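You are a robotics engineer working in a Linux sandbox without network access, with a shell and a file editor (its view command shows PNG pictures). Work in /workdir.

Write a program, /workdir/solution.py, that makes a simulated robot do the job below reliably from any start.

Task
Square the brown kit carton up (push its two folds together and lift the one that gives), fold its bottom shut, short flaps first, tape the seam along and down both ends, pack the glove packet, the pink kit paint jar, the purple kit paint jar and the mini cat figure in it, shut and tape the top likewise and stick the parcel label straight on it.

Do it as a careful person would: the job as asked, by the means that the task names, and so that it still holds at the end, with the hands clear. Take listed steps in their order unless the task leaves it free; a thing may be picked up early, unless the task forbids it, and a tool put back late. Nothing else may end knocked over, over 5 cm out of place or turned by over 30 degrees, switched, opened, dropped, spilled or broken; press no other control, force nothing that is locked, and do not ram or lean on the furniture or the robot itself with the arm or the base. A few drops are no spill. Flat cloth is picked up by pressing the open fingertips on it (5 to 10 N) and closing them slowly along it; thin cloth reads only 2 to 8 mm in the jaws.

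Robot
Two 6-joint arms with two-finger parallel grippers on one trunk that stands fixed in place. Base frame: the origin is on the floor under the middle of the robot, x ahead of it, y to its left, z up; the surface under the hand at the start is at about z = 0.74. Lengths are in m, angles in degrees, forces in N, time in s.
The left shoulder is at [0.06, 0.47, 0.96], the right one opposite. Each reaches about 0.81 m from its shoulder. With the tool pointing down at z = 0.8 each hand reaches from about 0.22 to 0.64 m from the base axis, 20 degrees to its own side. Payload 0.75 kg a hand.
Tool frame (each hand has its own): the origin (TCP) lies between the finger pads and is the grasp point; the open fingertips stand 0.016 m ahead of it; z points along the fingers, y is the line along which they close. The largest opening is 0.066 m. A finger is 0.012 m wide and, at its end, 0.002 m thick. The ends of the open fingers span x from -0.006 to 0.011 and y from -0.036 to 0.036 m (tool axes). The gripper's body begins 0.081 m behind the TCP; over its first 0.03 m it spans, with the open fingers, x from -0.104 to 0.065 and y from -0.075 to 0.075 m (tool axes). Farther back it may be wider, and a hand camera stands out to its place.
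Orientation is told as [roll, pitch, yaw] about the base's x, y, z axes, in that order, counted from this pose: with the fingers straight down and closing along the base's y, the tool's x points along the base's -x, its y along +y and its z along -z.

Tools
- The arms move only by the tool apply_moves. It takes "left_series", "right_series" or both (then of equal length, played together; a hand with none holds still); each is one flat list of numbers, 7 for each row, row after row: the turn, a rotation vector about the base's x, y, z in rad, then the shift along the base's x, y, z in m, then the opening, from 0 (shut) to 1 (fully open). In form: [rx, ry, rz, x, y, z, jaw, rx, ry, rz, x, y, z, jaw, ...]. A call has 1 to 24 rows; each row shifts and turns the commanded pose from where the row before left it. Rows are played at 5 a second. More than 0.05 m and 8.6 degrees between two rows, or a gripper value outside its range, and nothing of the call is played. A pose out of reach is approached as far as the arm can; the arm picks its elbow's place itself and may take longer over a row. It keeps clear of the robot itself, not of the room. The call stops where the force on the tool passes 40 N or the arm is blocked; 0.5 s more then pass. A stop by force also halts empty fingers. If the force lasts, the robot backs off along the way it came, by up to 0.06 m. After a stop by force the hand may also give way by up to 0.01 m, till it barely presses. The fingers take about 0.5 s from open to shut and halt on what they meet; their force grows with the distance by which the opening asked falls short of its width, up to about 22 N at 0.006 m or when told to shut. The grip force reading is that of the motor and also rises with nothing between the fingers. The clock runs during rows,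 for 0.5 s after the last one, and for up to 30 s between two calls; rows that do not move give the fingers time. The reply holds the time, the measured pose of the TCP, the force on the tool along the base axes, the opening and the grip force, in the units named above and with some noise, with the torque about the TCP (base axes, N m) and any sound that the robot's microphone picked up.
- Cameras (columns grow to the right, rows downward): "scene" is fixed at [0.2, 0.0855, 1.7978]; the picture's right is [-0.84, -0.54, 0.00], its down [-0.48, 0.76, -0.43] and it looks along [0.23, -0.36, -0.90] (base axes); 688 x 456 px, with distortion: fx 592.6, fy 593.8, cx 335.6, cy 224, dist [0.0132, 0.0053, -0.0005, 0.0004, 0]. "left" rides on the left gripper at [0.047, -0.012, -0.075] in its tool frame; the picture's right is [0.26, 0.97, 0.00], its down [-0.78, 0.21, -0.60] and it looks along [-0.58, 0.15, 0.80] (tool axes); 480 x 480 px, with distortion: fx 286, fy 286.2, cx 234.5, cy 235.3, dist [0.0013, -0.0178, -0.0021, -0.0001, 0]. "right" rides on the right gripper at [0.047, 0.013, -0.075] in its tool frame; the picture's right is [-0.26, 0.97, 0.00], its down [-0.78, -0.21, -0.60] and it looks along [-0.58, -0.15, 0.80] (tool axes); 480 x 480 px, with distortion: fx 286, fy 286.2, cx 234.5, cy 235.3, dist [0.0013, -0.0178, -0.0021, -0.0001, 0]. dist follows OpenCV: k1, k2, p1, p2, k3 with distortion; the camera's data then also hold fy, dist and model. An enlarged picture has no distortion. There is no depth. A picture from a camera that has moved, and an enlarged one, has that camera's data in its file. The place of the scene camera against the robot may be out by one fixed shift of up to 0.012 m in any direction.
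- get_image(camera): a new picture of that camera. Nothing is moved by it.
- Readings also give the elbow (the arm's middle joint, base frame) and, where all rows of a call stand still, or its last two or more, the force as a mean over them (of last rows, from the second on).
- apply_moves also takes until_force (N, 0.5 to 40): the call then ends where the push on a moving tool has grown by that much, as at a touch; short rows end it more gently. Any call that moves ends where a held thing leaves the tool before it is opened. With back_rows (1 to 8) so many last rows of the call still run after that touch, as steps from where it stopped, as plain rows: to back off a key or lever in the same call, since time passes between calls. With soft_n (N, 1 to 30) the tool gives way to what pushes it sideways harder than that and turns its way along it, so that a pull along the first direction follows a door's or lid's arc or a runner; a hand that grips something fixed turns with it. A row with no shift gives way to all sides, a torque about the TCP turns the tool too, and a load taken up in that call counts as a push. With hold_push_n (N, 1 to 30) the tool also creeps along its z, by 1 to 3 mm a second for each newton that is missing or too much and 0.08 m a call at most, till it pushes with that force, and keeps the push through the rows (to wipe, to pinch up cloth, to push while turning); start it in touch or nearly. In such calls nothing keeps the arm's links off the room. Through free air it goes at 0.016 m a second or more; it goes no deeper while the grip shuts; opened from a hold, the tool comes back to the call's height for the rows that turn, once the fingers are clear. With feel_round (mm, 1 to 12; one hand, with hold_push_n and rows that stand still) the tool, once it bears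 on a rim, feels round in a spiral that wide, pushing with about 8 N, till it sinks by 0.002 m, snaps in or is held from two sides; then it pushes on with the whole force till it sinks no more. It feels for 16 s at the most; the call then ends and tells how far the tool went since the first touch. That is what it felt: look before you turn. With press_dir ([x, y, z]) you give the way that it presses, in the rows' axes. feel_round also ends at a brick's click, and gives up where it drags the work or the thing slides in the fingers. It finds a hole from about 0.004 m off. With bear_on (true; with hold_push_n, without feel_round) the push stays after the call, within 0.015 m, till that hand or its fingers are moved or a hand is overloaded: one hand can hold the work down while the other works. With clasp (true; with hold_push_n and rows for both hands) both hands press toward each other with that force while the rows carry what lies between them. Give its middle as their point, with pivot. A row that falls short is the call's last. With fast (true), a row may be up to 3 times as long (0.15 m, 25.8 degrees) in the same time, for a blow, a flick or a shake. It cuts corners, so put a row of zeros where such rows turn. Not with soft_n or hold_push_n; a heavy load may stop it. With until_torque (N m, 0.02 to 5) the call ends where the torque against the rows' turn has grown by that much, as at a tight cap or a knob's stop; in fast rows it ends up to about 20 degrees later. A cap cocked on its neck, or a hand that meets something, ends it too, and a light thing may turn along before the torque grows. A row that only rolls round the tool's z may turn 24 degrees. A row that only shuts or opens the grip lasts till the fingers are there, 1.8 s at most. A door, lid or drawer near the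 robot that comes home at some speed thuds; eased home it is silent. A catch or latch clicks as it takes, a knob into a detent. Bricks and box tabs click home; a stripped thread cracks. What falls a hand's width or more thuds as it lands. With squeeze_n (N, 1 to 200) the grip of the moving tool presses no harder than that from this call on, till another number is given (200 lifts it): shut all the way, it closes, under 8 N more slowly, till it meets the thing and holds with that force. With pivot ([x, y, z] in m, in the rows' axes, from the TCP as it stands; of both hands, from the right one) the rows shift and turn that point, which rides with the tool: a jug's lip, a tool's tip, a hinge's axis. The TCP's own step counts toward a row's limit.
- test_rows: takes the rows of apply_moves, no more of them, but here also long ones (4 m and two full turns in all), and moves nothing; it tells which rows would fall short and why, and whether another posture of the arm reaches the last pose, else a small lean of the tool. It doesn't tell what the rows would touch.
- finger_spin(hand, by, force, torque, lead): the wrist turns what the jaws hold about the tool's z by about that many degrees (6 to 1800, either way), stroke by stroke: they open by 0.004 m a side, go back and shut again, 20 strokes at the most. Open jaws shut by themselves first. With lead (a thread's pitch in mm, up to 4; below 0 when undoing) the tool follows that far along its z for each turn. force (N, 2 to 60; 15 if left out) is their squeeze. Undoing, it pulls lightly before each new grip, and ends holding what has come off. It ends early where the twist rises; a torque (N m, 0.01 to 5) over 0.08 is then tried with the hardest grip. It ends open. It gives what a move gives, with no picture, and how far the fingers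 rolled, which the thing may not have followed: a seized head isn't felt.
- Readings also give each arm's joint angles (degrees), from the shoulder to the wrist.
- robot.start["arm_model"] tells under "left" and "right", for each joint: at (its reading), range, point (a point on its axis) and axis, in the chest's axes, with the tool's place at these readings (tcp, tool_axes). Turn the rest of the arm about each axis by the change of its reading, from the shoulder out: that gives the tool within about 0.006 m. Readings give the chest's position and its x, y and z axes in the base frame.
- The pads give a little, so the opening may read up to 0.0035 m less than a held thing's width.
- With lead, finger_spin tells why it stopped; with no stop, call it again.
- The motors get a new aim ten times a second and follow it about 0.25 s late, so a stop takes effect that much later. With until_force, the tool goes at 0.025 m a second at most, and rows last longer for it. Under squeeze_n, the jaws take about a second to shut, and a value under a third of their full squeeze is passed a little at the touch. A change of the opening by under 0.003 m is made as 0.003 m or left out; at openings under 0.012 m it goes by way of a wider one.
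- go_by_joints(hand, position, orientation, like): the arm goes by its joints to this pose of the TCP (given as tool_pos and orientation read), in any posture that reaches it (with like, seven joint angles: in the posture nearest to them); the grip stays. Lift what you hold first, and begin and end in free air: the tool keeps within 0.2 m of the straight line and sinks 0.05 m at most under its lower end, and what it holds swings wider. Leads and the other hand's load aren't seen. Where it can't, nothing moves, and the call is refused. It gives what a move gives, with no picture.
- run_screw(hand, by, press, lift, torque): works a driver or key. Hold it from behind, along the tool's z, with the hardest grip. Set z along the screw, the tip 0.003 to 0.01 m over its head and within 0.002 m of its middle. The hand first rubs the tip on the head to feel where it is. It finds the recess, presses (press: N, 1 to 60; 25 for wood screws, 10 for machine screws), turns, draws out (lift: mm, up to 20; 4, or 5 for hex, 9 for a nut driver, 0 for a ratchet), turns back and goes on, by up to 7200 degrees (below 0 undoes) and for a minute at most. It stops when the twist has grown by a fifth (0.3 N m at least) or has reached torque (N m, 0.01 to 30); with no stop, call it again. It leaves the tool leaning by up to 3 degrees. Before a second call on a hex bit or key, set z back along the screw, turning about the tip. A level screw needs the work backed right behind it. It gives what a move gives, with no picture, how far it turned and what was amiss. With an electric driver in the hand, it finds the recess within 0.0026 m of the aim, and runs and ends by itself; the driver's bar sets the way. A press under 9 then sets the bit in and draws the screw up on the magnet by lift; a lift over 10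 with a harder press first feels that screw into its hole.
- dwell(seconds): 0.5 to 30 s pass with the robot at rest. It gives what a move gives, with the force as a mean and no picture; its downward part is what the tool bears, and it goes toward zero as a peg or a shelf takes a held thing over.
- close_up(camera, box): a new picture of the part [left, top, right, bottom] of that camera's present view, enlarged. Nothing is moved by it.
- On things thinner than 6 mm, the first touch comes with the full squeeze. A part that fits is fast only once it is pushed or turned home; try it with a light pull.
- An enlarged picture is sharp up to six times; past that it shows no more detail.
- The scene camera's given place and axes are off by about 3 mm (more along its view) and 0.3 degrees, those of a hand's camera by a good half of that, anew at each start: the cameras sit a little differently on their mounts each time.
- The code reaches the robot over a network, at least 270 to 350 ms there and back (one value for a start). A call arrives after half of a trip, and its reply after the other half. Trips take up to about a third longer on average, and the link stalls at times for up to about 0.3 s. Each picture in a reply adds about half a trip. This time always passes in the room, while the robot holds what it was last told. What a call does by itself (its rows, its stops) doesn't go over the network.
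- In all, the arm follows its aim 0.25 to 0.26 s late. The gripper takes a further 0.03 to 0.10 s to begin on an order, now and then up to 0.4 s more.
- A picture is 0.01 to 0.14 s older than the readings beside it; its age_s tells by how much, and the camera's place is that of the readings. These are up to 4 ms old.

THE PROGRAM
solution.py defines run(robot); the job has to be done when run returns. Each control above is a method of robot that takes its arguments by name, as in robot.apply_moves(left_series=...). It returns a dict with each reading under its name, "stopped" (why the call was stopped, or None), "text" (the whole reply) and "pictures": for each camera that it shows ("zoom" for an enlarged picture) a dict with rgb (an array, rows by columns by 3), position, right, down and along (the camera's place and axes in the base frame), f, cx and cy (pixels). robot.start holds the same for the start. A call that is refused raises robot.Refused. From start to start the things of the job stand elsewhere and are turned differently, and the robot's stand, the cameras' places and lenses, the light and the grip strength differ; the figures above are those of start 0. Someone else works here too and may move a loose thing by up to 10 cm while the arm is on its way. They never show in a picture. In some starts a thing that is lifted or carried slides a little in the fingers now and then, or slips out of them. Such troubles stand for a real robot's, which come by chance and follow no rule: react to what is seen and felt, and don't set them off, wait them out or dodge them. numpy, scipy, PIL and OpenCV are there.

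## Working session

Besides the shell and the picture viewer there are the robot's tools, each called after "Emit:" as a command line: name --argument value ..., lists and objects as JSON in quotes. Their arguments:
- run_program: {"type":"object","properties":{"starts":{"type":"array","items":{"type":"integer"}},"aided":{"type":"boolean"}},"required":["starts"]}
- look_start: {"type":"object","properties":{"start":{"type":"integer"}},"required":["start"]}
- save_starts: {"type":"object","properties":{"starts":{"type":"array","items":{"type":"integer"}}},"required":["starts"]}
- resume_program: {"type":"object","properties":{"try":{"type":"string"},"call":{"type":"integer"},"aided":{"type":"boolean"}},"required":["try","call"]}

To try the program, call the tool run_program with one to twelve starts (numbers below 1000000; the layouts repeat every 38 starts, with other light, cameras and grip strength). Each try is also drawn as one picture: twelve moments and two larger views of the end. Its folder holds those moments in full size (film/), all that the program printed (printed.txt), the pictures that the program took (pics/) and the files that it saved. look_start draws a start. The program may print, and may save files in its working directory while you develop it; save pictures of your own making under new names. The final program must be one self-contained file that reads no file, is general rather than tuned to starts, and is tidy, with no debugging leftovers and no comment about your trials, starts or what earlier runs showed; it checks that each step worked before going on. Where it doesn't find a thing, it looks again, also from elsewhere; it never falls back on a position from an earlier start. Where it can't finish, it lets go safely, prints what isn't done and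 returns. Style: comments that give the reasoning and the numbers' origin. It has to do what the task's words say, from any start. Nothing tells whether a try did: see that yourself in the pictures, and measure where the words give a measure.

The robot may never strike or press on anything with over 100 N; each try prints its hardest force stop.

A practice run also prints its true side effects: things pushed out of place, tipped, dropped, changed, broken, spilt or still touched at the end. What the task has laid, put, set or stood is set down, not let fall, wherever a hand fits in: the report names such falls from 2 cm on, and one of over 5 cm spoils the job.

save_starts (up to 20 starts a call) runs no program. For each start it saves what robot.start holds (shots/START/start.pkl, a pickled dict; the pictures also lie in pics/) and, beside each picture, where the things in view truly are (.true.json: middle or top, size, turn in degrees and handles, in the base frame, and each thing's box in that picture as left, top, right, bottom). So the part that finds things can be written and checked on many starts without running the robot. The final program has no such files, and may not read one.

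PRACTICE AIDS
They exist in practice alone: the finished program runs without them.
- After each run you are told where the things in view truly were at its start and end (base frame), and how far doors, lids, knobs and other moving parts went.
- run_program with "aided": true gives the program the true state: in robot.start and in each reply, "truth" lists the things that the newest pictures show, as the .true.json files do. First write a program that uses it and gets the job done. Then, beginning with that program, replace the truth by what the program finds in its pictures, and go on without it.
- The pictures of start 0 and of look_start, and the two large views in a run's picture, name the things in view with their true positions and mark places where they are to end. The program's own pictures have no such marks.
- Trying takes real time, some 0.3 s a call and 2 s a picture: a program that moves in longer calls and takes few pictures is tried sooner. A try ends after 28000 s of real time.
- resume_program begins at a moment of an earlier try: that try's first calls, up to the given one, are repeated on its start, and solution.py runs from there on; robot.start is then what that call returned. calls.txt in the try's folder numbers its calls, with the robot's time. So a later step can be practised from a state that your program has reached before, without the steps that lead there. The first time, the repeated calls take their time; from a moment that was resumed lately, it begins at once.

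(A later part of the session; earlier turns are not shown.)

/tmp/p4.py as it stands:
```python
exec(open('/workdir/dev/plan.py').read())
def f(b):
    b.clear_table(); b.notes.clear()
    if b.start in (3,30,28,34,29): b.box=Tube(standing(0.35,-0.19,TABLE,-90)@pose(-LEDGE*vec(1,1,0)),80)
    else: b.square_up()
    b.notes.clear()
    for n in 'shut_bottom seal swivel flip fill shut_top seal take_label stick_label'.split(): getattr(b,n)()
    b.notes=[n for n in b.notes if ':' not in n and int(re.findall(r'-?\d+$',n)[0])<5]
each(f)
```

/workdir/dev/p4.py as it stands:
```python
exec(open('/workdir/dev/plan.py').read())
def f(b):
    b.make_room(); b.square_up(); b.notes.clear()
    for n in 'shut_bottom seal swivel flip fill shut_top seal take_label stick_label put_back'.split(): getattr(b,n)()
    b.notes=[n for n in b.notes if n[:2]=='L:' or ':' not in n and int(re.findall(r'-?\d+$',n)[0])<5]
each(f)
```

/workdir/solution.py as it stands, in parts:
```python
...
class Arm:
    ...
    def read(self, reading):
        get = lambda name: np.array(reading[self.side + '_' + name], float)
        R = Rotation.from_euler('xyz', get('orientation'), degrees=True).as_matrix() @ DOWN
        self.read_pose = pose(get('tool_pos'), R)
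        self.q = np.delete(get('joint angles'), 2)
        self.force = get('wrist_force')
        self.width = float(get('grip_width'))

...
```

```bash
cd /workdir; cat > dev/final.py <<'E'
import glob
head='''"""Makes up a flat carton, packs four things in it, tapes it and labels it.

The hands first survey the table, and the errors of the arms and cameras are fitted to the flat
carton's outline. The carton is squared up and stood on its top flaps. Its bottom is folded shut
and taped, both hands turn it over, and it is packed, shut, taped and labelled. Each step is
checked by a picture, the jaws' opening or the tape's sound, and is repeated if it has failed.

The classes build on one another: Body moves the arms, Eyes and Watcher find the things and the
carton, Folder, Packer, Taper and Opener hold the skills, and Job puts them in order.
"""
'''
open('/workdir/solution.py','w').write(head+'\n\n\n'.join(open(f).read().strip('\n') for f in sorted(glob.glob('/workdir/src/[a-k]_*.py')))+'\n')
E
python3 dev/final.py; wc solution.py; python3 -m pyflakes solution.py 2>&1 | head; grep -n -i -E "start [0-9]|trial|earlier|debug|batch|layout|truth|open\(|pickle|TODO" solution.py | cut -c1-160; awk 'length>150' solution.py | wc -l; sed -n 60,240p src/g_fold.py
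```

```text
  2618  19041 144961 solution.py
python3.13: No module named pyflakes
777:                trial = score(p + change)
778:                if trial > best:
779:                    p, best = p + change, trial
3
        if not 0.0015 < self.arms[side].width < 0.007:
            raise Trouble(f'the {side} hand does not hold the flap')

    def let_go(self, *sides):
        self.play({}, jaws=dict.fromkeys(sides, 0.04), rest=1)
        self.back_off(*sides, by=0.06, astride=True)

    def way_through(self, stations):
        return [between(A, B, k / 3) for A, B in zip([self.box.frame, *stations], stations) for k in range(1, 4)]

    def drag(self, sides, stations):
        """Slides the carton through these poses by the flaps that are pinched."""
        frames = self.way_through(stations)
        holds = {side: inv(self.box.frame) @ self.arms[side].goal for side in sides}
        self.move({side: [K @ hold for K in frames] for side, hold in holds.items()}, speed=0.07, turn=25)
        self.box.frame = frames[-1]
        for side in sides:
            self.check_pinch(side)

    def slide(self, spots, goal, rise=0.0):
        """Slides the carton to the goal under fingertips that press on these spots of its top, which
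        may stand higher by rise. Only their ends grip well, so they lean by 18 degrees at the most.
        A hand that works alone is open, as the carton would swivel under a single point."""
        frames, width = [between(self.box.frame, goal, k / 6) for k in range(7)], OPENING * (len(spots) == 1)
        middle, rise, paths = at(frames[3], np.mean(list(spots.values()), 0)), rise + 0.03, {}
        for side, spot in spots.items():
            tips = np.array([at(K, spot) for K in frames])
            outward = unit((tips[3] - SHOULDER[side]) * (1, 1, 0))
            path = lambda lean, turn, rise=0: [fingers(tip + rise * Z, outward * sin(lean) - Z * cos(lean), rot(Z, turn) @ outward) for tip in tips]
            # The hand is widest toward its -x, which is kept away from the other hand.
            ways = [way for way in product((0, 10, 18), range(0, 360, 30)) for T in path(*way)[:1]
                    if T[:3, 0] @ (middle - tips[3]) > -1e-6 and abs(T[2, 1]) * width < 1e-6]
            beside = [shifted(T, rise * Z) for T in paths['left'][2:5]] if paths else [self.homes[OTHER[side]]]
            paths[side] = path(*self.best(side, lambda *way: path(*way, rise)[::3], ways, self.things(), width, beside))
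        for side, path in paths.items():
            self.travel(side, shifted(path[0], rise * Z), self.around(), width)
        self.settle(*spots)
        self.move({side: shifted(path[0], 0.006 * Z) for side, path in paths.items()}, speed=0.08)
        self.lower(spots, 4.5, 0.03)
        paths = {side: [shifted(T, Z * (self.arms[side].goal - path[0])[2, 3]) for T in path[1:]] for side, path in paths.items()}
        self.move(paths, speed=0.05, turn=20)
        # The arms trail their aim, and the pads give by 3 mm.
        beyond = {side: 0.003 * unit((path[-1] - path[-2])[:3, 3] + 1e-9) - self.arms[side].lag * vec(1, 1, 0) for side, path in paths.items()}
        self.move({side: shifted(path[-1], beyond[side]) for side, path in paths.items()}, speed=0.05)
        self.move({side: shifted(path[-1], (0.015 + rise) * Z) for side, path in paths.items()}, speed=0.08)
        self.box.frame = goal

    def slide_box(self, goal):
        """Slides the standing carton to the goal, but turns it only as far as the left hand can follow."""
        start, turn = self.box.frame, np.degrees(norm(turn_between(self.box.frame, goal)))
        spots, rise = (CORNER_SPOTS, 0) if min(self.box.flaps[name] for name in LONG) > 75 else (EDGE_SPOTS, 0.04)

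        def leg(spot, share):
            end = pose(goal[:3, 3], between(start, goal, share)[:3, :3])
            reach = max(norm((at(between(start, end, k / 3), spot) - SHOULDER['left'])[:2]) for k in range(4))
            return share * turn - 5000 * max(reach - LEFT_REACH, 0) - 10 * reach, spot, end

        shares = np.linspace(0, min(100 / (turn + 1e-9), 1), 21)
        _, spot, end = max((leg(spot, share) for spot in spots for share in shares), key=lambda leg: leg[0])
        self.slide({'left': spot, 'right': spot * (-1, -1, 1)}, end, rise)

    def off_place(self, goal):
        """How far the carton's corners are from where they should be."""
        corners = CORNERS * (LENGTH, WIDTH, 0)
        return np.linalg.norm(at(self.box.frame, corners) - at(goal, corners), axis=1).max()

    def place_box(self, *stations, within=0.025):
        """With an upright short flap in either hand the carton follows exactly, also when it is
        full. Once they are folded, one hand takes it by a long flap, and after that it is slid."""
        def step():
            if max(self.box.flaps[name] for name in LONG) > 30:
                return self.slide_box(stations[-1])
            hands = SHORT if max(self.box.flaps[name] for name in SHORT.values()) < 30 else {'right': 'right'}
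            if 'left' not in hands and self.box.flaps['right'] < -30:  # the right hand can't get outside that
                hands = {'left': 'left'}
            way = stations if self.off_place(stations[-1]) > 0.08 else stations[-1:]
            for side, name in hands.items():
                self.pinch(side, name, way)
            self.drag(hands, way)
            self.let_go(*hands)

        self.insist(step, lambda: self.off_place(stations[-1]) < within, 'the carton cannot be brought to its place', 7)

    def plan_stroke(self, side, name, angles, radius, leans, along=0 * X, inside=False, leeway=0.0, beside=None, upright=False):
        """The poses in which shut fingers turn a flap through these angles, after one that is clear of it.

        A fingertip doesn't slide on the board, so it follows the arc of one point of the flap.
        leans gives how far the finger leans outward at the first and at the last angle."""
        axes, out = self.box.frame[:3, :3], SIDES[name][0]

        def poses(more, aside, turn, over, some=angles[::3] + angles[-1:]):
            path = []
            for angle in some:
                share = np.clip((angle - angles[0]) / (angles[-1] - angles[0]) * 1.4 - 0.4, 0, 1)
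                lean = leans[0] + more + share * (leans[1] - leans[0] - more)
                # A flap that hangs outward meets the finger's flank, 25 degrees off its axis, with its
                # edge. That has to slide up the flank, or its friction lifts the carton.
                flank = 0 if inside else max(25 - lean - angle, 0)
                edge = (FLAP - radius) * (1 - 0.25 * sin(flank))
                tip = self.box.on_flap(name, angle, FLAP - edge * cos(flank), np.cross(out, Z) @ along + leeway * np.tanh(over),
                                       -BOARD if inside else edge * sin(flank))
                down = Z + out * tan(lean) + np.cross(out, Z) * tan(aside)
                path.append(fingers(tip, -axes @ down, axes @ rot(Z, turn) @ X))
            offs = [(0, -0.02, 0.035), (0, -0.02, 0)] if inside else [(0, 0.03, 0)]
            return [shifted(path[0], self.box.hinge(name, max(angles[0], 0))[:3, :3] @ off) for off in offs] + path

        options = product((0, 10), (0, 8, -8) if upright else (0, 15, -15, 30, -30, 40, -40), range(0, 360, 45), [0])
        boxes = self.around(LONG if name in LONG else [name])
        return poses(*self.best(side, poses, options, boxes, 0, beside, (0, 0 if upright else 4, 10, 0.3)), angles)

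    def bend(self, strokes, holder=None):
        for side, stroke in strokes.items():
            self.travel(side, stroke[0], self.around(), 0)
        self.settle(*strokes)
        paths = {side: stroke[1:] + stroke[-1:] for side, stroke in strokes.items()}
        # The arm that holds an upright flap is pushed off its aim by up to 35 mm; with one that hangs, by half that.
        if not holder:
            self.trace(paths)
        elif not self.trace({**paths, holder: [self.arms[holder].tcp] * len(stroke)}, give_up=0.03 if self.box.flaps[holder] < -20 else 0.045):
            raise Trouble('the carton gives way instead of its flap')

    def unbend(self, strokes, flaps, seconds=8):
        """Holds the flaps till their creases have set, and lets them spring back against the fingers."""
        self.call('dwell', seconds=seconds)
        for side, name in flaps.items():
            _, out, up = at(inv(self.box.hinge(name, 0)) @ self.arms[side].tcp, (0.003, 0, 0.016))
            angle = wrap(heading([up, -out]) + np.degrees(BOARD / np.hypot(out, up)) - 30) + 30
            self.box.flaps[name] = np.sign(angle) * (abs(angle) - 17) / 1.445  # measured on these creases
        self.move({side: stroke[:-1][-5:][::-2] for side, stroke in strokes.items()}, speed=0.08)
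        self.back_off(*strokes, by=0.02)

    def fold(self, side, name, *how, **more):
        strokes = {side: self.plan_stroke(side, name, *how, **more)}
        self.bend(strokes)
        self.unbend(strokes, {side: name})

    def fold_short(self, side, name, last, along=0 * X):
        # The finger leans outward to clear the upright flap's edge, and ends upright inside.
        first = min(self.box.flaps[name] - 5, 60)
        angles = [angle for angle in (0, 15, 30, 42, 54, 64, 72, 80, 88, 100, 115, 130, 142, last) if angle > first - 8]
        self.fold(side, name, angles, 0.046, (15, -8), along, leeway=0.03 - 0.6 * norm(along))

    def fold_long(self):
        """The carton is too light to stay put. So the left hand holds its flap while the right one
        folds its own, and that fingertip, upright, then keeps the carton down for the left hand."""
        strokes = {}
        for side, radius, lean, along in (('left', 0.055, 32, 0.03), ('right', 0.052, 10, 0.003)):
            first = self.box.flaps[side] - 2
            angles = list(np.linspace(first, 90, max(int((90 - first) / 14), 2) + 2))
            strokes[side] = self.plan_stroke(side, side, angles, radius, (25 - min(first, 0) / 3, lean), along * X,
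                                             beside=strokes.get('left', [self.homes['right']])[-3:], upright=side == 'right')
        holder = 'left' if max(self.box.flaps[name] for name in LONG) < 30 else None
        if holder:
            self.pinch('left', 'left', beside=strokes['right'])
            # A flap that hangs outward is pushed upward at first, which tips the carton unless
            # the crease of the other one bears against that.
            angle = self.box.flaps['left']
            brace = [self.box.hinge('left', angle + more) @ inv(self.box.hinge('left', angle)) @ self.left.goal for more in (0, 10, 20, 30)]
            if angle < -35 and self.rate('left', [brace], self.things(), beside=strokes['right'])[0] > 0.003:
                self.move({'left': brace}, speed=0.05, turn=20)
        self.bend({'right': strokes['right']}, holder)
        self.lower(['right'], 5, 0.012)
        self.box.flaps['right'] = 90
        if holder:
            self.let_go('left')
        self.bend({'left': strokes['left']})
        # The fingers go back no farther than the flaps follow, lest they hook the edges.
        for side, seconds in (('left', 8), ('right', 0.5)):
            self.unbend({side: strokes[side][-4:]}, {side: side}, seconds)

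    def splay(self):
        """The hand is wider than the carton, so the long flaps have to hang outward. Both hands
        pull against each other."""
        strokes = {}
        for side in HANDS:
            strokes[side] = self.plan_stroke(side, side, [0, -20, -40, -60, -80, -98], 0.06, (15, 20), inside=True, beside=strokes.get('left'))
        self.bend(strokes)
        self.unbend(strokes, LONG)
```

```bash
cd /workdir; cp -r src old/src_b123; OMP_NUM_THREADS=1 timeout 560 python3 dev/p4.py 10 11 12 13 14 15 16 17 18 19 20 21 31 30 | cut -c1-60,200-330 | sed 's/\(.\{12\}\).*\(TROUBLE.*\|\[.*calls.*\)/\1 \2/'
```

```text
10 L:(1, -20 [717 calls 3400 rows 17s]
11 L:(1, -20 [686 calls 3304 rows 30s]
12 L:(1, -20 [688 calls 3255 rows 18s]
13 L:(1, -20 [690 calls 3329 rows 16s]
14 L:(1, -20 [713 calls 3717 rows 21s]
15 L:(-1, -2 [708 calls 3389 rows 20s]
16 L:(-1, -2 [694 calls 3400 rows 21s]
17 L:(-1, -4 [708 calls 3529 rows 30s]
18 L:(1, -20 [691 calls 3384 rows 23s]
19 L:(1, -20 [715 calls 3371 rows 20s]
20 L:(1, -20 [684 calls 3275 rows 20s]
21 L:(1, -20 [681 calls 3341 rows 25s]
31 L:(-1, -2 [733 calls 3545 rows 33s]
30 L:(-1, 20 [725 calls 3425 rows 30s]
```

```bash
cd /workdir; sed -i 's/trial = score(p + change)/value = score(p + change)/; s/if trial > best:/if value > best:/; s/p, best = p + change, trial/p, best = p + change, value/' src/c_vision.py; python3 dev/final.py; python3 -c "
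import importlib.util as u; s=u.spec_from_file_location('s','solution.py'); m=u.module_from_spec(s); s.loader.exec_module(m); print(m.run)"; cp solution.py old/final_123.py
```

```text
<function run at 0x7fe62b3fe3e0>
```

Emit:
run_program --starts '[220,221,222,223,224,225,226,227,228,229,230,231]'

```text
start 220: the program ran to its end; ended at 617 s after 294 calls; force stops 0; side effects: none; picture: runs/123_start220/film.png
truly, at the start (base frame, m): brown kit carton middle [0.443, -0.301, 0.742], turned -104.0 degrees; glove packet middle [0.321, 0.128, 0.753], turned -11.0 degrees; brown kit carton inside top [0.4, -0.29, 0.818], turned -104.0 degrees; kit paint jar middle [0.33, -0.113, 0.765], turned -42.0 degrees; kit paint jar middle [0.531, 0.176, 0.765], turned -106.0 degrees; mini cat figure middle [0.515, -0.133, 0.778], turned -91.0 degrees; parcel label middle [0.474, 0.006, 0.815], turned -58.0 degrees; brown kit carton back wall middle [0.405, -0.446, 0.751], turned to 178.0 degrees (shut 90.0, open 0.0); brown kit carton back bottom flap middle [0.319, -0.424, 0.751], turned to 0.0 degrees (shut 90.0, open 0.0); brown kit carton front bottom flap middle [0.357, -0.278, 0.742], turned to 0.0 degrees (shut 90.0, open 0.0); brown kit carton left bottom flap middle [0.369, -0.245, 0.748], turned to 0.0 degrees (shut 90.0, open 0.0); brown kit carton left wall middle [0.452, -0.267, 0.748], turned to 2.0 degrees (shut 90.0, open 0.0); brown kit carton right bottom flap middle [0.314, -0.459, 0.744], turned to -0.0 degrees (shut 90.0, open 0.0); brown kit carton right wall middle [0.397, -0.48, 0.744], turned to 2.0 degrees (shut 90.0, open 0.0); brown kit carton back top flap middle [0.491, -0.468, 0.751], turned to 0.0 degrees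 (shut 90.0, open 0.0); brown kit carton front top flap middle [0.529, -0.323, 0.742], turned to 0.0 degrees (shut 90.0, open 0.0)
truly, at the end (base frame, m): brown kit carton middle [0.443, -0.301, 0.742], turned -104.0 degrees; glove packet middle [0.337, 0.305, 0.753], turned -30.0 degrees; brown kit carton inside top [0.4, -0.29, 0.818], turned -104.0 degrees; kit paint jar middle [0.45, 0.332, 0.765], turned 98.0 degrees; kit paint jar middle [0.531, 0.176, 0.765], turned -106.0 degrees; mini cat figure middle [0.518, 0.281, 0.778], turned 179.0 degrees; parcel label middle [0.474, 0.006, 0.815], turned -58.0 degrees; brown kit carton right bottom flap middle [0.314, -0.459, 0.744], turned to -0.0 degrees (shut 90.0, open 0.0); brown kit carton back bottom flap middle [0.319, -0.424, 0.751], turned to 0.0 degrees (shut 90.0, open 0.0); brown kit carton right wall middle [0.397, -0.48, 0.744], turned to 2.0 degrees (shut 90.0, open 0.0); brown kit carton back wall middle [0.405, -0.446, 0.751], turned to 178.0 degrees (shut 90.0, open 0.0); brown kit carton right top flap middle [0.479, -0.501, 0.744], turned to -0.0 degrees (shut 90.0, open 0.0); brown kit carton back top flap middle [0.491, -0.468, 0.751], turned to 0.0 degrees (shut 90.0, open 0.0); red tape gun middle [0.473, -0.717, 0.769], turned 33.0 degrees; brown kit carton front bottom flap middle [0.357, -0.278, 0.742], turned to 0.0 degrees (shut 90.0, open 0.0); brown kit carton left bottom flap middle [0.369, -0.245, 0.748], turned to 0.0 degrees (shut 90.0, open 0.0)
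truly, parts that move: brown kit carton back wall turns from 90 (shut) to 0 (open) degrees: 178 at the start, 178 to 178 on the way, 178 at the end; brown kit carton back bottom flap turns from 90 (shut) to 0 (open) degrees: 0 at the start, 0 to 0 on the way, 0 at the end; brown kit carton front bottom flap turns from 90 (shut) to 0 (open) degrees: 0 at the start, 0 to 0 on the way, 0 at the end; brown kit carton left bottom flap turns from 90 (shut) to 0 (open) degrees: 0 at the start, 0 to 0 on the way, 0 at the end; brown kit carton left wall turns from 90 (shut) to 0 (open) degrees: 2 at the start, 2 to 2 on the way, 2 at the end; brown kit carton right bottom flap turns from 90 (shut) to 0 (open) degrees: -0 at the start, -0 to -0 on the way, -0 at the end; brown kit carton right wall turns from 90 (shut) to 0 (open) degrees: 2 at the start, 2 to 2 on the way, 2 at the end; brown kit carton back top flap turns from 90 (shut) to 0 (open) degrees: 0 at the start, 0 to 0 on the way, 0 at the end
Stopped: the label feeder is not to be seen. Not done: squaring the carton up, folding its bottom shut, taping the bottom, packing the four things, shutting and taping the top, sticking the label on straight, putting back what was moved aside.

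start 221: the program ran to its end; ended at 1979 s after 1101 calls; force stops 0; side effects: none; picture: runs/123_start221/film.png
truly, at the start (base frame, m): brown kit carton middle [0.386, -0.28, 0.742], turned -61.0 degrees; glove packet middle [0.331, -0.059, 0.753], turned -159.0 degrees; brown kit carton inside top [0.347, -0.301, 0.818], turned -61.0 degrees; kit paint jar middle [0.467, 0.012, 0.765], turned 171.0 degrees; kit paint jar middle [0.323, 0.225, 0.765], turned -114.0 degrees; mini cat figure middle [0.49, -0.06, 0.778], turned -172.0 degrees; parcel label middle [0.427, 0.132, 0.815], turned -81.0 degrees; label feeder middle [0.453, 0.136, 0.777], turned -81.0 degrees; brown kit carton back wall middle [0.458, -0.411, 0.751], turned to 178.0 degrees (shut 90.0, open 0.0); brown kit carton back bottom flap middle [0.379, -0.454, 0.751], turned to 0.0 degrees (shut 90.0, open 0.0); brown kit carton left wall middle [0.369, -0.249, 0.748], turned to 2.0 degrees (shut 90.0, open 0.0); brown kit carton front bottom flap middle [0.308, -0.322, 0.742], turned to 0.0 degrees (shut 90.0, open 0.0); brown kit carton left bottom flap middle [0.295, -0.289, 0.748], turned to 0.0 degrees (shut 90.0, open 0.0); brown kit carton back top flap middle [0.536, -0.369, 0.751], turned to 0.0 degrees (shut 90.0, open 0.0); brown kit carton front top flap middle [0.464, -0.237, 0.742], turned to 0.0 degrees (shut 90.0, open 0.0); brown kit carton left top flap middle [0.444, -0.208, 0.748], turned to 0.0 degrees (shut 90.0, open 0.0)
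truly, at the end (base frame, m): brown kit carton middle [0.286, -0.152, 0.792], turned 114.0 degrees; mini cat figure middle [0.356, -0.125, 0.782], turned -55.0 degrees; parcel label middle [0.389, -0.105, 0.845], turned -156.0 degrees; brown kit carton left top flap middle [0.383, -0.186, 0.838], turned to 92.1 degrees (shut 90.0, open 0.0); label feeder middle [0.451, 0.172, 0.777], turned -82.0 degrees; brown kit carton left wall middle [0.4, -0.221, 0.792], turned to 87.4 degrees (shut 90.0, open 0.0); brown kit carton front top flap middle [0.321, -0.137, 0.843], turned to 90.3 degrees (shut 90.0, open 0.0); brown kit carton right wall middle [0.31, -0.016, 0.792], turned to 87.4 degrees (shut 90.0, open 0.0); brown kit carton right top flap middle [0.326, -0.05, 0.839], turned to 90.5 degrees (shut 90.0, open 0.0); brown kit carton back top flap middle [0.389, -0.1, 0.843], turned to 90.3 degrees (shut 90.0, open 0.0); brown kit carton back wall middle [0.424, -0.084, 0.792], turned to 92.6 degrees (shut 90.0, open 0.0)
truly, parts that move: brown kit carton back wall turns from 90 (shut) to 0 (open) degrees: 178 at the start, 45 to 178 on the way, 92.6 at the end; brown kit carton back bottom flap turns from 90 (shut) to 0 (open) degrees: 0 at the start, -7.5 to 90.4 on the way, 90 at the end; brown kit carton left wall turns from 90 (shut) to 0 (open) degrees: 2 at the start, 2 to 135 on the way, 87.4 at the end; brown kit carton front bottom flap turns from 90 (shut) to 0 (open) degrees: 0 at the start, -0.6 to 90.4 on the way, 90 at the end; brown kit carton left bottom flap turns from 90 (shut) to 0 (open) degrees: 0 at the start, 0 to 151.7 on the way, 89.7 at the end; brown kit carton back top flap turns from 90 (shut) to 0 (open) degrees: 0 at the start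, -99.5 to 90.4 on the way, 90.3 at the end; brown kit carton front top flap turns from 90 (shut) to 0 (open) degrees: 0 at the start, -99.7 to 90.4 on the way, 90.3 at the end; brown kit carton left top flap turns from 90 (shut) to 0 (open) degrees: 0 at the start, -2 to 152.8 on the way, 92.1 at the end
The carton is packed, taped and labelled.

start 222: the program ran to its end; ended at 2163 s after 1213 calls; force stops 1, the hardest at 42 N; side effects: none; picture: runs/123_start222/film.png
truly, at the start (base frame, m): brown kit carton middle [0.531, -0.296, 0.742], turned -72.0 degrees; glove packet middle [0.381, -0.085, 0.753], turned -146.0 degrees; brown kit carton inside top [0.488, -0.31, 0.818], turned -72.0 degrees; kit paint jar middle [0.557, -0.031, 0.765], turned -141.0 degrees; kit paint jar middle [0.373, 0.179, 0.765], turned -76.0 degrees; mini cat figure middle [0.537, -0.126, 0.778], turned 79.0 degrees; parcel label middle [0.545, 0.103, 0.815], turned -104.0 degrees; brown kit carton left bottom flap middle [0.439, -0.29, 0.748], turned to 0.0 degrees (shut 90.0, open 0.0); brown kit carton front bottom flap middle [0.446, -0.324, 0.742], turned to 0.0 degrees (shut 90.0, open 0.0); brown kit carton left wall middle [0.52, -0.263, 0.748], turned to 2.0 degrees (shut 90.0, open 0.0); brown kit carton back bottom flap middle [0.494, -0.467, 0.751], turned to 0.0 degrees (shut 90.0, open 0.0); brown kit carton left top flap middle [0.6, -0.236, 0.748], turned to 0.0 degrees (shut 90.0, open 0.0); brown kit carton front top flap middle [0.615, -0.268, 0.742], turned to 0.0 degrees (shut 90.0, open 0.0); brown kit carton back wall middle [0.578, -0.439, 0.751], turned to 178.0 degrees (shut 90.0, open 0.0); brown kit carton back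 top flap middle [0.662, -0.411, 0.751], turned to 0.0 degrees (shut 90.0, open 0.0); leaflet middle [0.787, -0.299, 0.873], turned -78.0 degrees
truly, at the end (base frame, m): brown kit carton middle [0.293, -0.161, 0.792], turned 120.0 degrees; mini cat figure middle [0.36, -0.123, 0.782], turned -55.0 degrees; parcel label middle [0.387, -0.101, 0.846], turned -150.0 degrees; brown kit carton left top flap middle [0.394, -0.185, 0.839], turned to 90.0 degrees (shut 90.0, open 0.0); brown kit carton front top flap middle [0.326, -0.142, 0.843], turned to 90.2 degrees (shut 90.0, open 0.0); brown kit carton left wall middle [0.414, -0.217, 0.792], turned to 87.5 degrees (shut 90.0, open 0.0); brown kit carton right wall middle [0.303, -0.023, 0.792], turned to 87.5 degrees (shut 90.0, open 0.0); brown kit carton right top flap middle [0.323, -0.056, 0.839], turned to 90.0 degrees (shut 90.0, open 0.0); brown kit carton back top flap middle [0.39, -0.098, 0.843], turned to 90.3 degrees (shut 90.0, open 0.0); label feeder middle [0.574, 0.094, 0.777], turned -103.0 degrees; red tape gun middle [0.429, -0.718, 0.769], turned -10.0 degrees; brown kit carton back wall middle [0.423, -0.079, 0.792], turned to 92.5 degrees (shut 90.0, open 0.0)
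truly, parts that move: brown kit carton left bottom flap turns from 90 (shut) to 0 (open) degrees: 0 at the start, 0 to 152.1 on the way, 89.7 at the end; brown kit carton front bottom flap turns from 90 (shut) to 0 (open) degrees: 0 at the start, -1.5 to 90.4 on the way, 90 at the end; brown kit carton left wall turns from 90 (shut) to 0 (open) degrees: 2 at the start, 2 to 135 on the way, 87.5 at the end; brown kit carton back bottom flap turns from 90 (shut) to 0 (open) degrees: 0 at the start, -7.8 to 90.4 on the way, 90 at the end; brown kit carton left top flap turns from 90 (shut) to 0 (open) degrees: 0 at the start, -1.3 to 151.3 on the way, 90 at the end; brown kit carton front top flap turns from 90 (shut) to 0 (open) degrees: 0 at the start, -104 to 90.3 on the way, 90.2 at the end; brown kit carton back wall turns from 90 (shut) to 0 (open) degrees: 178 at the start, 45 to 178 on the way, 92.5 at the end; brown kit carton back top flap turns from 90 (shut) to 0 (open) degrees: 0 at the start, -97 to 90.3 on the way, 90.3 at the end
The carton is packed, taped and labelled.

start 223: the program ran to its end; ended at 1968 s after 1104 calls; force stops 0; side effects: none; picture: runs/123_start223/film.png
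truly, at the start (base frame, m): brown kit carton middle [0.371, -0.231, 0.742], turned -91.0 degrees; glove packet middle [0.427, -0.017, 0.753], turned -95.0 degrees; brown kit carton inside top [0.326, -0.23, 0.818], turned -91.0 degrees; kit paint jar middle [0.592, -0.11, 0.765], turned -27.0 degrees; kit paint jar middle [0.315, 0.116, 0.765], turned -82.0 degrees; mini cat figure middle [0.393, 0.172, 0.778], turned -75.0 degrees; parcel label middle [0.544, 0.045, 0.815], turned -90.0 degrees; brown kit carton left wall middle [0.371, -0.196, 0.748], turned to 2.0 degrees (shut 90.0, open 0.0); brown kit carton left bottom flap middle [0.286, -0.194, 0.748], turned to 0.0 degrees (shut 90.0, open 0.0); brown kit carton left top flap middle [0.456, -0.197, 0.748], turned to 0.0 degrees (shut 90.0, open 0.0); brown kit carton front bottom flap middle [0.282, -0.23, 0.742], turned to 0.0 degrees (shut 90.0, open 0.0); brown kit carton front top flap middle [0.459, -0.232, 0.742], turned to 0.0 degrees (shut 90.0, open 0.0); brown kit carton back wall middle [0.369, -0.381, 0.751], turned to 178.0 degrees (shut 90.0, open 0.0); label feeder middle [0.57, 0.045, 0.777], turned -90.0 degrees; brown kit carton back bottom flap middle [0.28, -0.379, 0.751], turned to 0.0 degrees (shut 90.0, open 0.0); brown kit carton back top flap middle [0.458, -0.382, 0.751], turned to 0.0 degrees (shut 90.0, open 0.0)
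truly, at the end (base frame, m): brown kit carton middle [0.286, -0.145, 0.792], turned 118.0 degrees; mini cat figure middle [0.363, -0.112, 0.779], turned 120.0 degrees; parcel label middle [0.382, -0.092, 0.845], turned -152.0 degrees; brown kit carton left top flap middle [0.386, -0.172, 0.838], turned to 91.4 degrees (shut 90.0, open 0.0); brown kit carton left wall middle [0.405, -0.205, 0.792], turned to 87.5 degrees (shut 90.0, open 0.0); brown kit carton front top flap middle [0.32, -0.127, 0.843], turned to 90.3 degrees (shut 90.0, open 0.0); brown kit carton right wall middle [0.3, -0.007, 0.792], turned to 87.5 degrees (shut 90.0, open 0.0); brown kit carton right top flap middle [0.319, -0.04, 0.839], turned to 90.3 degrees (shut 90.0, open 0.0); brown kit carton back top flap middle [0.385, -0.085, 0.843], turned to 90.3 degrees (shut 90.0, open 0.0); red tape gun middle [0.446, -0.682, 0.769], turned 9.0 degrees; label feeder middle [0.571, 0.078, 0.777], turned -93.0 degrees; brown kit carton back wall middle [0.419, -0.067, 0.792], turned to 92.5 degrees (shut 90.0, open 0.0)
truly, parts that move: brown kit carton left wall turns from 90 (shut) to 0 (open) degrees: 2 at the start, 2 to 135 on the way, 87.5 at the end; brown kit carton left bottom flap turns from 90 (shut) to 0 (open) degrees: 0 at the start, 0 to 154.4 on the way, 90.1 at the end; brown kit carton left top flap turns from 90 (shut) to 0 (open) degrees: 0 at the start, -2.1 to 156.5 on the way, 91.4 at the end; brown kit carton front bottom flap turns from 90 (shut) to 0 (open) degrees: 0 at the start, -1.4 to 90.4 on the way, 90 at the end; brown kit carton front top flap turns from 90 (shut) to 0 (open) degrees: 0 at the start, -104.5 to 90.4 on the way, 90.3 at the end; brown kit carton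 back wall turns from 90 (shut) to 0 (open) degrees: 178 at the start, 45 to 178 on the way, 92.5 at the end; brown kit carton back bottom flap turns from 90 (shut) to 0 (open) degrees: 0 at the start, -7.6 to 90.5 on the way, 90 at the end; brown kit carton back top flap turns from 90 (shut) to 0 (open) degrees: 0 at the start, -98.5 to 90.4 on the way, 90.3 at the end
The carton is packed, taped and labelled.

start 224: the program ran to its end; ended at 2511 s after 1317 calls; force stops 1, the hardest at 40 N; side effects: none; picture: runs/123_start224/film.png
truly, at the start (base frame, m): brown kit carton middle [0.337, -0.13, 0.742], turned -85.0 degrees; glove packet middle [0.339, 0.131, 0.753], turned -43.0 degrees; brown kit carton inside top [0.292, -0.134, 0.818], turned -85.0 degrees; kit paint jar middle [0.391, 0.276, 0.765], turned 157.0 degrees; kit paint jar middle [0.451, 0.077, 0.765], turned 100.0 degrees; mini cat figure middle [0.293, 0.23, 0.778], turned 0.0 degrees; parcel label middle [0.582, 0.225, 0.815], turned -91.0 degrees; brown kit carton left bottom flap middle [0.249, -0.102, 0.748], turned to 0.0 degrees (shut 90.0, open 0.0); brown kit carton left wall middle [0.334, -0.095, 0.748], turned to 2.0 degrees (shut 90.0, open 0.0); brown kit carton front bottom flap middle [0.248, -0.138, 0.742], turned to 0.0 degrees (shut 90.0, open 0.0); brown kit carton left top flap middle [0.418, -0.088, 0.748], turned to 0.0 degrees (shut 90.0, open 0.0); brown kit carton front top flap middle [0.425, -0.123, 0.742], turned to 0.0 degrees (shut 90.0, open 0.0); brown kit carton back bottom flap middle [0.26, -0.287, 0.751], turned to 0.0 degrees (shut 90.0, open 0.0); label feeder middle [0.608, 0.225, 0.777], turned -91.0 degrees;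 brown kit carton back wall middle [0.349, -0.28, 0.751], turned to 178.0 degrees (shut 90.0, open 0.0); brown kit carton right bottom flap middle [0.267, -0.322, 0.744], turned to -0.0 degrees (shut 90.0, open 0.0)
truly, at the end (base frame, m): brown kit carton middle [0.302, -0.168, 0.792], turned 124.0 degrees; mini cat figure middle [0.365, -0.126, 0.782], turned -56.0 degrees; parcel label middle [0.386, -0.103, 0.845], turned -145.0 degrees; brown kit carton right wall middle [0.3, -0.029, 0.792], turned to 87.5 degrees (shut 90.0, open 0.0); brown kit carton right top flap middle [0.323, -0.06, 0.839], turned to 90.2 degrees (shut 90.0, open 0.0); label feeder middle [0.608, 0.225, 0.777], turned -91.0 degrees; brown kit carton back top flap middle [0.393, -0.097, 0.843], turned to 90.3 degrees (shut 90.0, open 0.0); brown kit carton back wall middle [0.425, -0.076, 0.792], turned to 92.5 degrees (shut 90.0, open 0.0)
truly, parts that move: brown kit carton left bottom flap turns from 90 (shut) to 0 (open) degrees: 0 at the start, -1 to 150.6 on the way, 89.7 at the end; brown kit carton left wall turns from 90 (shut) to 0 (open) degrees: 2 at the start, 2 to 135 on the way, 87.5 at the end; brown kit carton front bottom flap turns from 90 (shut) to 0 (open) degrees: 0 at the start, -6.1 to 90.4 on the way, 90 at the end; brown kit carton left top flap turns from 90 (shut) to 0 (open) degrees: 0 at the start, -1.3 to 154.5 on the way, 93.2 at the end; brown kit carton front top flap turns from 90 (shut) to 0 (open) degrees: 0 at the start, -103.5 to 90.4 on the way, 90.3 at the end; brown kit carton back bottom flap turns from 90 (shut) to 0 (open) degrees: 0 at the start, -7 to 90.4 on the way, 90 at the end; brown kit carton back wall turns from 90 (shut)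 to 0 (open) degrees: 178 at the start, 45 to 178 on the way, 92.5 at the end; brown kit carton right bottom flap turns from 90 (shut) to 0 (open) degrees: -0 at the start, -0 to 154.1 on the way, 89.7 at the end
Trying again, as the tape does not stick to the end of the carton.
The carton is packed, taped and labelled.

start 225: the program ran to its end; ended at 1465 s after 809 calls; force stops 0; side effects: none; picture: runs/123_start225/film.png
truly, at the start (base frame, m): brown kit carton middle [0.474, -0.105, 0.742], turned -90.0 degrees; glove packet middle [0.44, 0.348, 0.753], turned 91.0 degrees; brown kit carton inside top [0.429, -0.105, 0.818], turned -90.0 degrees; kit paint jar middle [0.566, 0.042, 0.765], turned 7.0 degrees; kit paint jar middle [0.497, 0.235, 0.765], turned 35.0 degrees; mini cat figure middle [0.352, 0.304, 0.778], turned -99.0 degrees; parcel label middle [0.594, 0.195, 0.815], turned -90.0 degrees; brown kit carton left bottom flap middle [0.389, -0.07, 0.748], turned to 0.0 degrees (shut 90.0, open 0.0); brown kit carton front bottom flap middle [0.385, -0.105, 0.742], turned to 0.0 degrees (shut 90.0, open 0.0); brown kit carton back bottom flap middle [0.385, -0.255, 0.751], turned to 0.0 degrees (shut 90.0, open 0.0); brown kit carton left wall middle [0.474, -0.07, 0.748], turned to 2.0 degrees (shut 90.0, open 0.0); brown kit carton back wall middle [0.474, -0.255, 0.751], turned to 178.0 degrees (shut 90.0, open 0.0); brown kit carton left top flap middle [0.559, -0.07, 0.748], turned to 0.0 degrees (shut 90.0, open 0.0); brown kit carton front top flap middle [0.563, -0.105, 0.742], turned to 0.0 degrees (shut 90.0, open 0.0); label feeder middle [0.62, 0.195, 0.777], turned -90.0 degrees
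truly, at the end (base frame, m): brown kit carton middle [0.41, -0.039, 0.792], turned -91.0 degrees; glove packet middle [0.342, -0.093, 0.76], turned 0.0 degrees; brown kit carton inside top [0.333, -0.037, 0.748], turned -91.0 degrees; kit paint jar middle [0.376, -0.034, 0.769], turned 149.0 degrees; kit paint jar middle [0.288, -0.03, 0.769], turned -145.0 degrees; parcel label middle [0.594, 0.195, 0.815], turned -90.0 degrees; brown kit carton left top flap middle [0.335, 0.072, 0.877], turned to -0.9 degrees (shut 90.0, open 0.0); brown kit carton left wall middle [0.335, 0.072, 0.792], turned to 87.7 degrees (shut 90.0, open 0.0); brown kit carton right top flap middle [0.331, -0.151, 0.877], turned to 1.2 degrees (shut 90.0, open 0.0); brown kit carton back top flap middle [0.224, -0.041, 0.863], turned to -58.4 degrees (shut 90.0, open 0.0); brown kit carton right wall middle [0.331, -0.152, 0.792], turned to 87.7 degrees (shut 90.0, open 0.0); brown kit carton left bottom flap middle [0.336, 0.034, 0.746], turned to 90.6 degrees (shut 90.0, open 0.0); red tape gun middle [0.503, -0.53, 0.769], turned 15.0 degrees; brown kit carton front top flap middle [0.444, -0.039, 0.861], turned to -62.2 degrees (shut 90.0, open 0.0); brown kit carton back wall middle [0.256, -0.041, 0.792], turned to 92.3 degrees (shut 90.0, open 0.0); brown kit carton back bottom flap middle [0.294, -0.042, 0.742], turned to 90.2 degrees (shut 90.0, open 0.0)
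truly, parts that move: brown kit carton left bottom flap turns from 90 (shut) to 0 (open) degrees: 0 at the start, 0 to 154.7 on the way, 90.6 at the end; brown kit carton front bottom flap turns from 90 (shut) to 0 (open) degrees: 0 at the start, -1.8 to 90.5 on the way, 90.3 at the end; brown kit carton back bottom flap turns from 90 (shut) to 0 (open) degrees: 0 at the start, -8.5 to 90.4 on the way, 90.2 at the end; brown kit carton left wall turns from 90 (shut) to 0 (open) degrees: 2 at the start, 2 to 135 on the way, 87.7 at the end; brown kit carton back wall turns from 90 (shut) to 0 (open) degrees: 178 at the start, 45 to 178 on the way, 92.3 at the end; brown kit carton left top flap turns from 90 (shut) to 0 (open) degrees: 0 at the start, -1.3 to 0.5 on the way, -0.9 at the end; brown kit carton front top flap turns from 90 (shut) to 0 (open) degrees: 0 at the start, -105.1 to 7.6 on the way, -62.2 at the end; brown kit carton back top flap turns from 90 (shut) to 0 (open) degrees: 0 at the start, -99.2 to 6.3 on the way, -58.4 at the end
Trying again, as the tape does not stick to the end of the carton.
Stopped: the cat figure cannot be put in. Not done: packing the four things, shutting and taping the top, sticking the label on straight, putting back what was moved aside.

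start 226: the program ran to its end; ended at 1818 s after 1007 calls; force stops 0; side effects: none; picture: runs/123_start226/film.png
truly, at the start (base frame, m): brown kit carton middle [0.421, -0.123, 0.742], turned -95.0 degrees; glove packet middle [0.367, 0.214, 0.753], turned 125.0 degrees; brown kit carton inside top [0.376, -0.12, 0.818], turned -95.0 degrees; kit paint jar middle [0.462, 0.388, 0.765], turned -38.0 degrees; kit paint jar middle [0.478, 0.063, 0.765], turned -57.0 degrees; mini cat figure middle [0.366, 0.07, 0.778], turned -58.0 degrees; parcel label middle [0.649, 0.135, 0.815], turned -84.0 degrees; brown kit carton left bottom flap middle [0.339, -0.082, 0.748], turned to 0.0 degrees (shut 90.0, open 0.0); brown kit carton front bottom flap middle [0.332, -0.116, 0.742], turned to 0.0 degrees (shut 90.0, open 0.0); brown kit carton left wall middle [0.423, -0.088, 0.748], turned to 2.0 degrees (shut 90.0, open 0.0); brown kit carton back bottom flap middle [0.32, -0.266, 0.751], turned to 0.0 degrees (shut 90.0, open 0.0); brown kit carton back wall middle [0.409, -0.273, 0.751], turned to 178.0 degrees (shut 90.0, open 0.0); brown kit carton left top flap middle [0.508, -0.095, 0.748], turned to 0.0 degrees (shut 90.0, open 0.0); brown kit carton front top flap middle [0.509, -0.13, 0.742], turned to 0.0 degrees (shut 90.0, open 0.0); brown kit carton back top flap middle [0.497, -0.28, 0.751], turned to 0.0 degrees (shut 90.0, open 0.0)
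truly, at the end (base frame, m): brown kit carton middle [0.277, -0.142, 0.792], turned 119.0 degrees; mini cat figure middle [0.35, -0.105, 0.782], turned 122.0 degrees; parcel label middle [0.373, -0.089, 0.846], turned -151.0 degrees; brown kit carton left top flap middle [0.377, -0.167, 0.839], turned to 91.0 degrees (shut 90.0, open 0.0); brown kit carton left wall middle [0.397, -0.2, 0.792], turned to 87.4 degrees (shut 90.0, open 0.0); brown kit carton front top flap middle [0.311, -0.124, 0.843], turned to 90.3 degrees (shut 90.0, open 0.0); red tape gun middle [0.474, -0.331, 0.767], turned 77.0 degrees; brown kit carton right top flap middle [0.309, -0.037, 0.839], turned to 90.0 degrees (shut 90.0, open 0.0); brown kit carton right wall middle [0.289, -0.004, 0.792], turned to 87.4 degrees (shut 90.0, open 0.0); brown kit carton back top flap middle [0.375, -0.081, 0.843], turned to 90.3 degrees (shut 90.0, open 0.0); brown kit carton back wall middle [0.409, -0.062, 0.792], turned to 92.6 degrees (shut 90.0, open 0.0)
truly, parts that move: brown kit carton left bottom flap turns from 90 (shut) to 0 (open) degrees: 0 at the start, 0 to 149.4 on the way, 89.7 at the end; brown kit carton front bottom flap turns from 90 (shut) to 0 (open) degrees: 0 at the start, -0.8 to 90.4 on the way, 90 at the end; brown kit carton left wall turns from 90 (shut) to 0 (open) degrees: 2 at the start, 2 to 135 on the way, 87.4 at the end; brown kit carton back bottom flap turns from 90 (shut) to 0 (open) degrees: 0 at the start, -7.8 to 90.4 on the way, 90 at the end; brown kit carton back wall turns from 90 (shut) to 0 (open) degrees: 178 at the start, 45 to 178 on the way, 92.6 at the end; brown kit carton left top flap turns from 90 (shut) to 0 (open) degrees: 0 at the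 start, -1.5 to 151.7 on the way, 91 at the end; brown kit carton front top flap turns from 90 (shut) to 0 (open) degrees: 0 at the start, -102.2 to 90.3 on the way, 90.3 at the end; brown kit carton back top flap turns from 90 (shut) to 0 (open) degrees: 0 at the start, -96.5 to 90.3 on the way, 90.3 at the end
Trying again, as the tape gun has slipped out of the fingers.
Trying again, as the tape gun has fallen upside down.
Trying again, as the tape gun has fallen upside down.
Trying again, as the tape gun has fallen upside down.
Trying again, as the tape gun has fallen upside down.
Trying again, as the tape gun has fallen upside down.
Trying again, as the tape gun has fallen upside down.
Trying again, as the tape gun has fallen upside down.
Trying again, as the tape gun has fallen upside down.
Trying again, as the tape gun has fallen upside down.
Stopped: the tape gun cannot be moved. Not done: putting back what was moved aside.

start 227: the program ran to its end; ended at 2055 s after 1071 calls; force stops 0; side effects: none; picture: runs/123_start227/film.png
truly, at the start (base frame, m): brown kit carton middle [0.406, -0.257, 0.742], turned -56.0 degrees; glove packet middle [0.417, 0.078, 0.753], turned -22.0 degrees; brown kit carton inside top [0.369, -0.282, 0.818], turned -56.0 degrees; kit paint jar middle [0.564, -0.084, 0.765], turned -109.0 degrees; kit paint jar middle [0.435, -0.036, 0.765], turned 28.0 degrees; mini cat figure middle [0.317, 0.328, 0.778], turned -75.0 degrees; parcel label middle [0.594, 0.123, 0.815], turned -54.0 degrees; brown kit carton back wall middle [0.49, -0.381, 0.751], turned to 178.0 degrees (shut 90.0, open 0.0); brown kit carton back bottom flap middle [0.417, -0.431, 0.751], turned to 0.0 degrees (shut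 90.0, open 0.0); brown kit carton back top flap middle [0.563, -0.331, 0.751], turned to 0.0 degrees (shut 90.0, open 0.0); brown kit carton front bottom flap middle [0.332, -0.307, 0.742], turned to 0.0 degrees (shut 90.0, open 0.0); brown kit carton left wall middle [0.386, -0.228, 0.748], turned to 2.0 degrees (shut 90.0, open 0.0); brown kit carton left bottom flap middle [0.316, -0.276, 0.748], turned to 0.0 degrees (shut 90.0, open 0.0); brown kit carton front top flap middle [0.479, -0.207, 0.742], turned to 0.0 degrees (shut 90.0, open 0.0); brown kit carton left top flap middle [0.456, -0.18, 0.748], turned to 0.0 degrees (shut 90.0, open 0.0); label feeder middle [0.615, 0.138, 0.777], turned -54.0 degrees
truly, at the end (base frame, m): brown kit carton middle [0.306, -0.165, 0.792], turned 128.0 degrees; mini cat figure middle [0.361, -0.125, 0.783], turned 131.0 degrees; parcel label middle [0.391, -0.096, 0.845], turned -142.0 degrees; red tape gun middle [0.529, -0.61, 0.769], turned 26.0 degrees; brown kit carton right top flap middle [0.321, -0.056, 0.839], turned to 90.2 degrees (shut 90.0, open 0.0); brown kit carton right wall middle [0.297, -0.027, 0.792], turned to 87.4 degrees (shut 90.0, open 0.0); brown kit carton left top flap middle [0.409, -0.175, 0.838], turned to 91.4 degrees (shut 90.0, open 0.0); brown kit carton left wall middle [0.433, -0.204, 0.792], turned to 87.4 degrees (shut 90.0, open 0.0); brown kit carton front top flap middle [0.336, -0.142, 0.843], turned to 90.3 degrees (shut 90.0, open 0.0); brown kit carton back top flap middle [0.393, -0.089, 0.843], turned to 90.3 degrees (shut 90.0, open 0.0); brown kit carton back wall middle [0.424, -0.066, 0.792], turned to 92.6 degrees (shut 90.0, open 0.0); label feeder middle [0.615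, 0.138, 0.777], turned -54.0 degrees
truly, parts that move: brown kit carton back wall turns from 90 (shut) to 0 (open) degrees: 178 at the start, 45 to 178 on the way, 92.6 at the end; brown kit carton back bottom flap turns from 90 (shut) to 0 (open) degrees: 0 at the start, -11.1 to 90.4 on the way, 90 at the end; brown kit carton back top flap turns from 90 (shut) to 0 (open) degrees: 0 at the start, -98.8 to 90.3 on the way, 90.3 at the end; brown kit carton front bottom flap turns from 90 (shut) to 0 (open) degrees: 0 at the start, -0.6 to 90.4 on the way, 90 at the end; brown kit carton left wall turns from 90 (shut) to 0 (open) degrees: 2 at the start, 2 to 135 on the way, 87.4 at the end; brown kit carton left bottom flap turns from 90 (shut) to 0 (open) degrees: 0 at the start, 0 to 154.3 on the way, 89.8 at the end; brown kit carton front top flap turns from 90 (shut) to 0 (open) degrees: 0 at the start, -101.4 to 90.4 on the way, 90.3 at the end; brown kit carton left top flap turns from 90 (shut) to 0 (open) degrees: 0 at the start, -1.1 to 154.7 on the way, 91.4 at the end
The carton is packed, taped and labelled.

start 228: the program ran to its end; ended at 1995 s after 1113 calls; force stops 0; side effects: none; picture: runs/123_start228/film.png
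truly, at the start (base frame, m): brown kit carton middle [0.394, -0.225, 0.742], turned -93.0 degrees; glove packet middle [0.366, 0.15, 0.753], turned -45.0 degrees; brown kit carton inside top [0.349, -0.222, 0.818], turned -93.0 degrees; kit paint jar middle [0.597, -0.104, 0.765], turned -164.0 degrees; kit paint jar middle [0.449, 0.024, 0.765], turned -121.0 degrees; mini cat figure middle [0.365, -0.004, 0.778], turned 121.0 degrees; parcel label middle [0.599, 0.048, 0.815], turned -102.0 degrees; brown kit carton left wall middle [0.396, -0.19, 0.748], turned to 2.0 degrees (shut 90.0, open 0.0); brown kit carton left top flap middle [0.481, -0.194, 0.748], turned to 0.0 degrees (shut 90.0, open 0.0); brown kit carton front top flap middle [0.483, -0.23, 0.742], turned to 0.0 degrees (shut 90.0, open 0.0); brown kit carton back wall middle [0.386, -0.374, 0.751], turned to 178.0 degrees (shut 90.0, open 0.0); brown kit carton left bottom flap middle [0.311, -0.185, 0.748], turned to 0.0 degrees (shut 90.0, open 0.0); brown kit carton front bottom flap middle [0.305, -0.22, 0.742], turned to 0.0 degrees (shut 90.0, open 0.0); brown kit carton back top flap middle [0.474, -0.379, 0.751], turned to 0.0 degrees (shut 90.0, open 0.0); brown kit carton back bottom flap middle [0.297, -0.369, 0.751], turned to 0.0 degrees (shut 90.0, open 0.0); label feeder middle [0.624, 0.043, 0.777], turned -102.0 degrees
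truly, at the end (base frame, m): brown kit carton middle [0.299, -0.17, 0.792], turned 125.0 degrees; mini cat figure middle [0.37, -0.129, 0.757], turned 56.0 degrees; parcel label middle [0.384, -0.104, 0.845], turned -145.0 degrees; brown kit carton left top flap middle [0.401, -0.185, 0.837], turned to 92.5 degrees (shut 90.0, open 0.0); brown kit carton front top flap middle [0.33, -0.148, 0.843], turned to 90.3 degrees (shut 90.0, open 0.0); brown kit carton left wall middle [0.424, -0.215, 0.792], turned to 87.5 degrees (shut 90.0, open 0.0); red tape gun middle [0.415, -0.598, 0.769], turned 15.0 degrees; brown kit carton right wall middle [0.296, -0.032, 0.792], turned to 87.5 degrees (shut 90.0, open 0.0); brown kit carton right top flap middle [0.319, -0.062, 0.839], turned to 90.1 degrees (shut 90.0, open 0.0); brown kit carton back top flap middle [0.39, -0.099, 0.843], turned to 90.3 degrees (shut 90.0, open 0.0); brown kit carton back wall middle [0.421, -0.077, 0.792], turned to 92.5 degrees (shut 90.0, open 0.0)
truly, parts that move: brown kit carton left wall turns from 90 (shut) to 0 (open) degrees: 2 at the start, 2 to 135 on the way, 87.5 at the end; brown kit carton left top flap turns from 90 (shut) to 0 (open) degrees: 0 at the start, -1.5 to 153.7 on the way, 92.5 at the end; brown kit carton front top flap turns from 90 (shut) to 0 (open) degrees: 0 at the start, -101.2 to 90.4 on the way, 90.3 at the end; brown kit carton back wall turns from 90 (shut) to 0 (open) degrees: 178 at the start, 45 to 178 on the way, 92.5 at the end; brown kit carton left bottom flap turns from 90 (shut) to 0 (open) degrees: 0 at the start, 0 to 149.6 on the way, 89.7 at the end; brown kit carton front bottom flap turns from 90 (shut) to 0 (open) degrees: 0 at the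 start, -1.5 to 90.4 on the way, 90 at the end; brown kit carton back top flap turns from 90 (shut) to 0 (open) degrees: 0 at the start, -96.9 to 90.4 on the way, 90.3 at the end; brown kit carton back bottom flap turns from 90 (shut) to 0 (open) degrees: 0 at the start, -7.4 to 90.4 on the way, 90 at the end
The carton is packed, taped and labelled.

start 229: the program ran to its end; ended at 1784 s after 960 calls; force stops 0; side effects: none; picture: runs/123_start229/film.png
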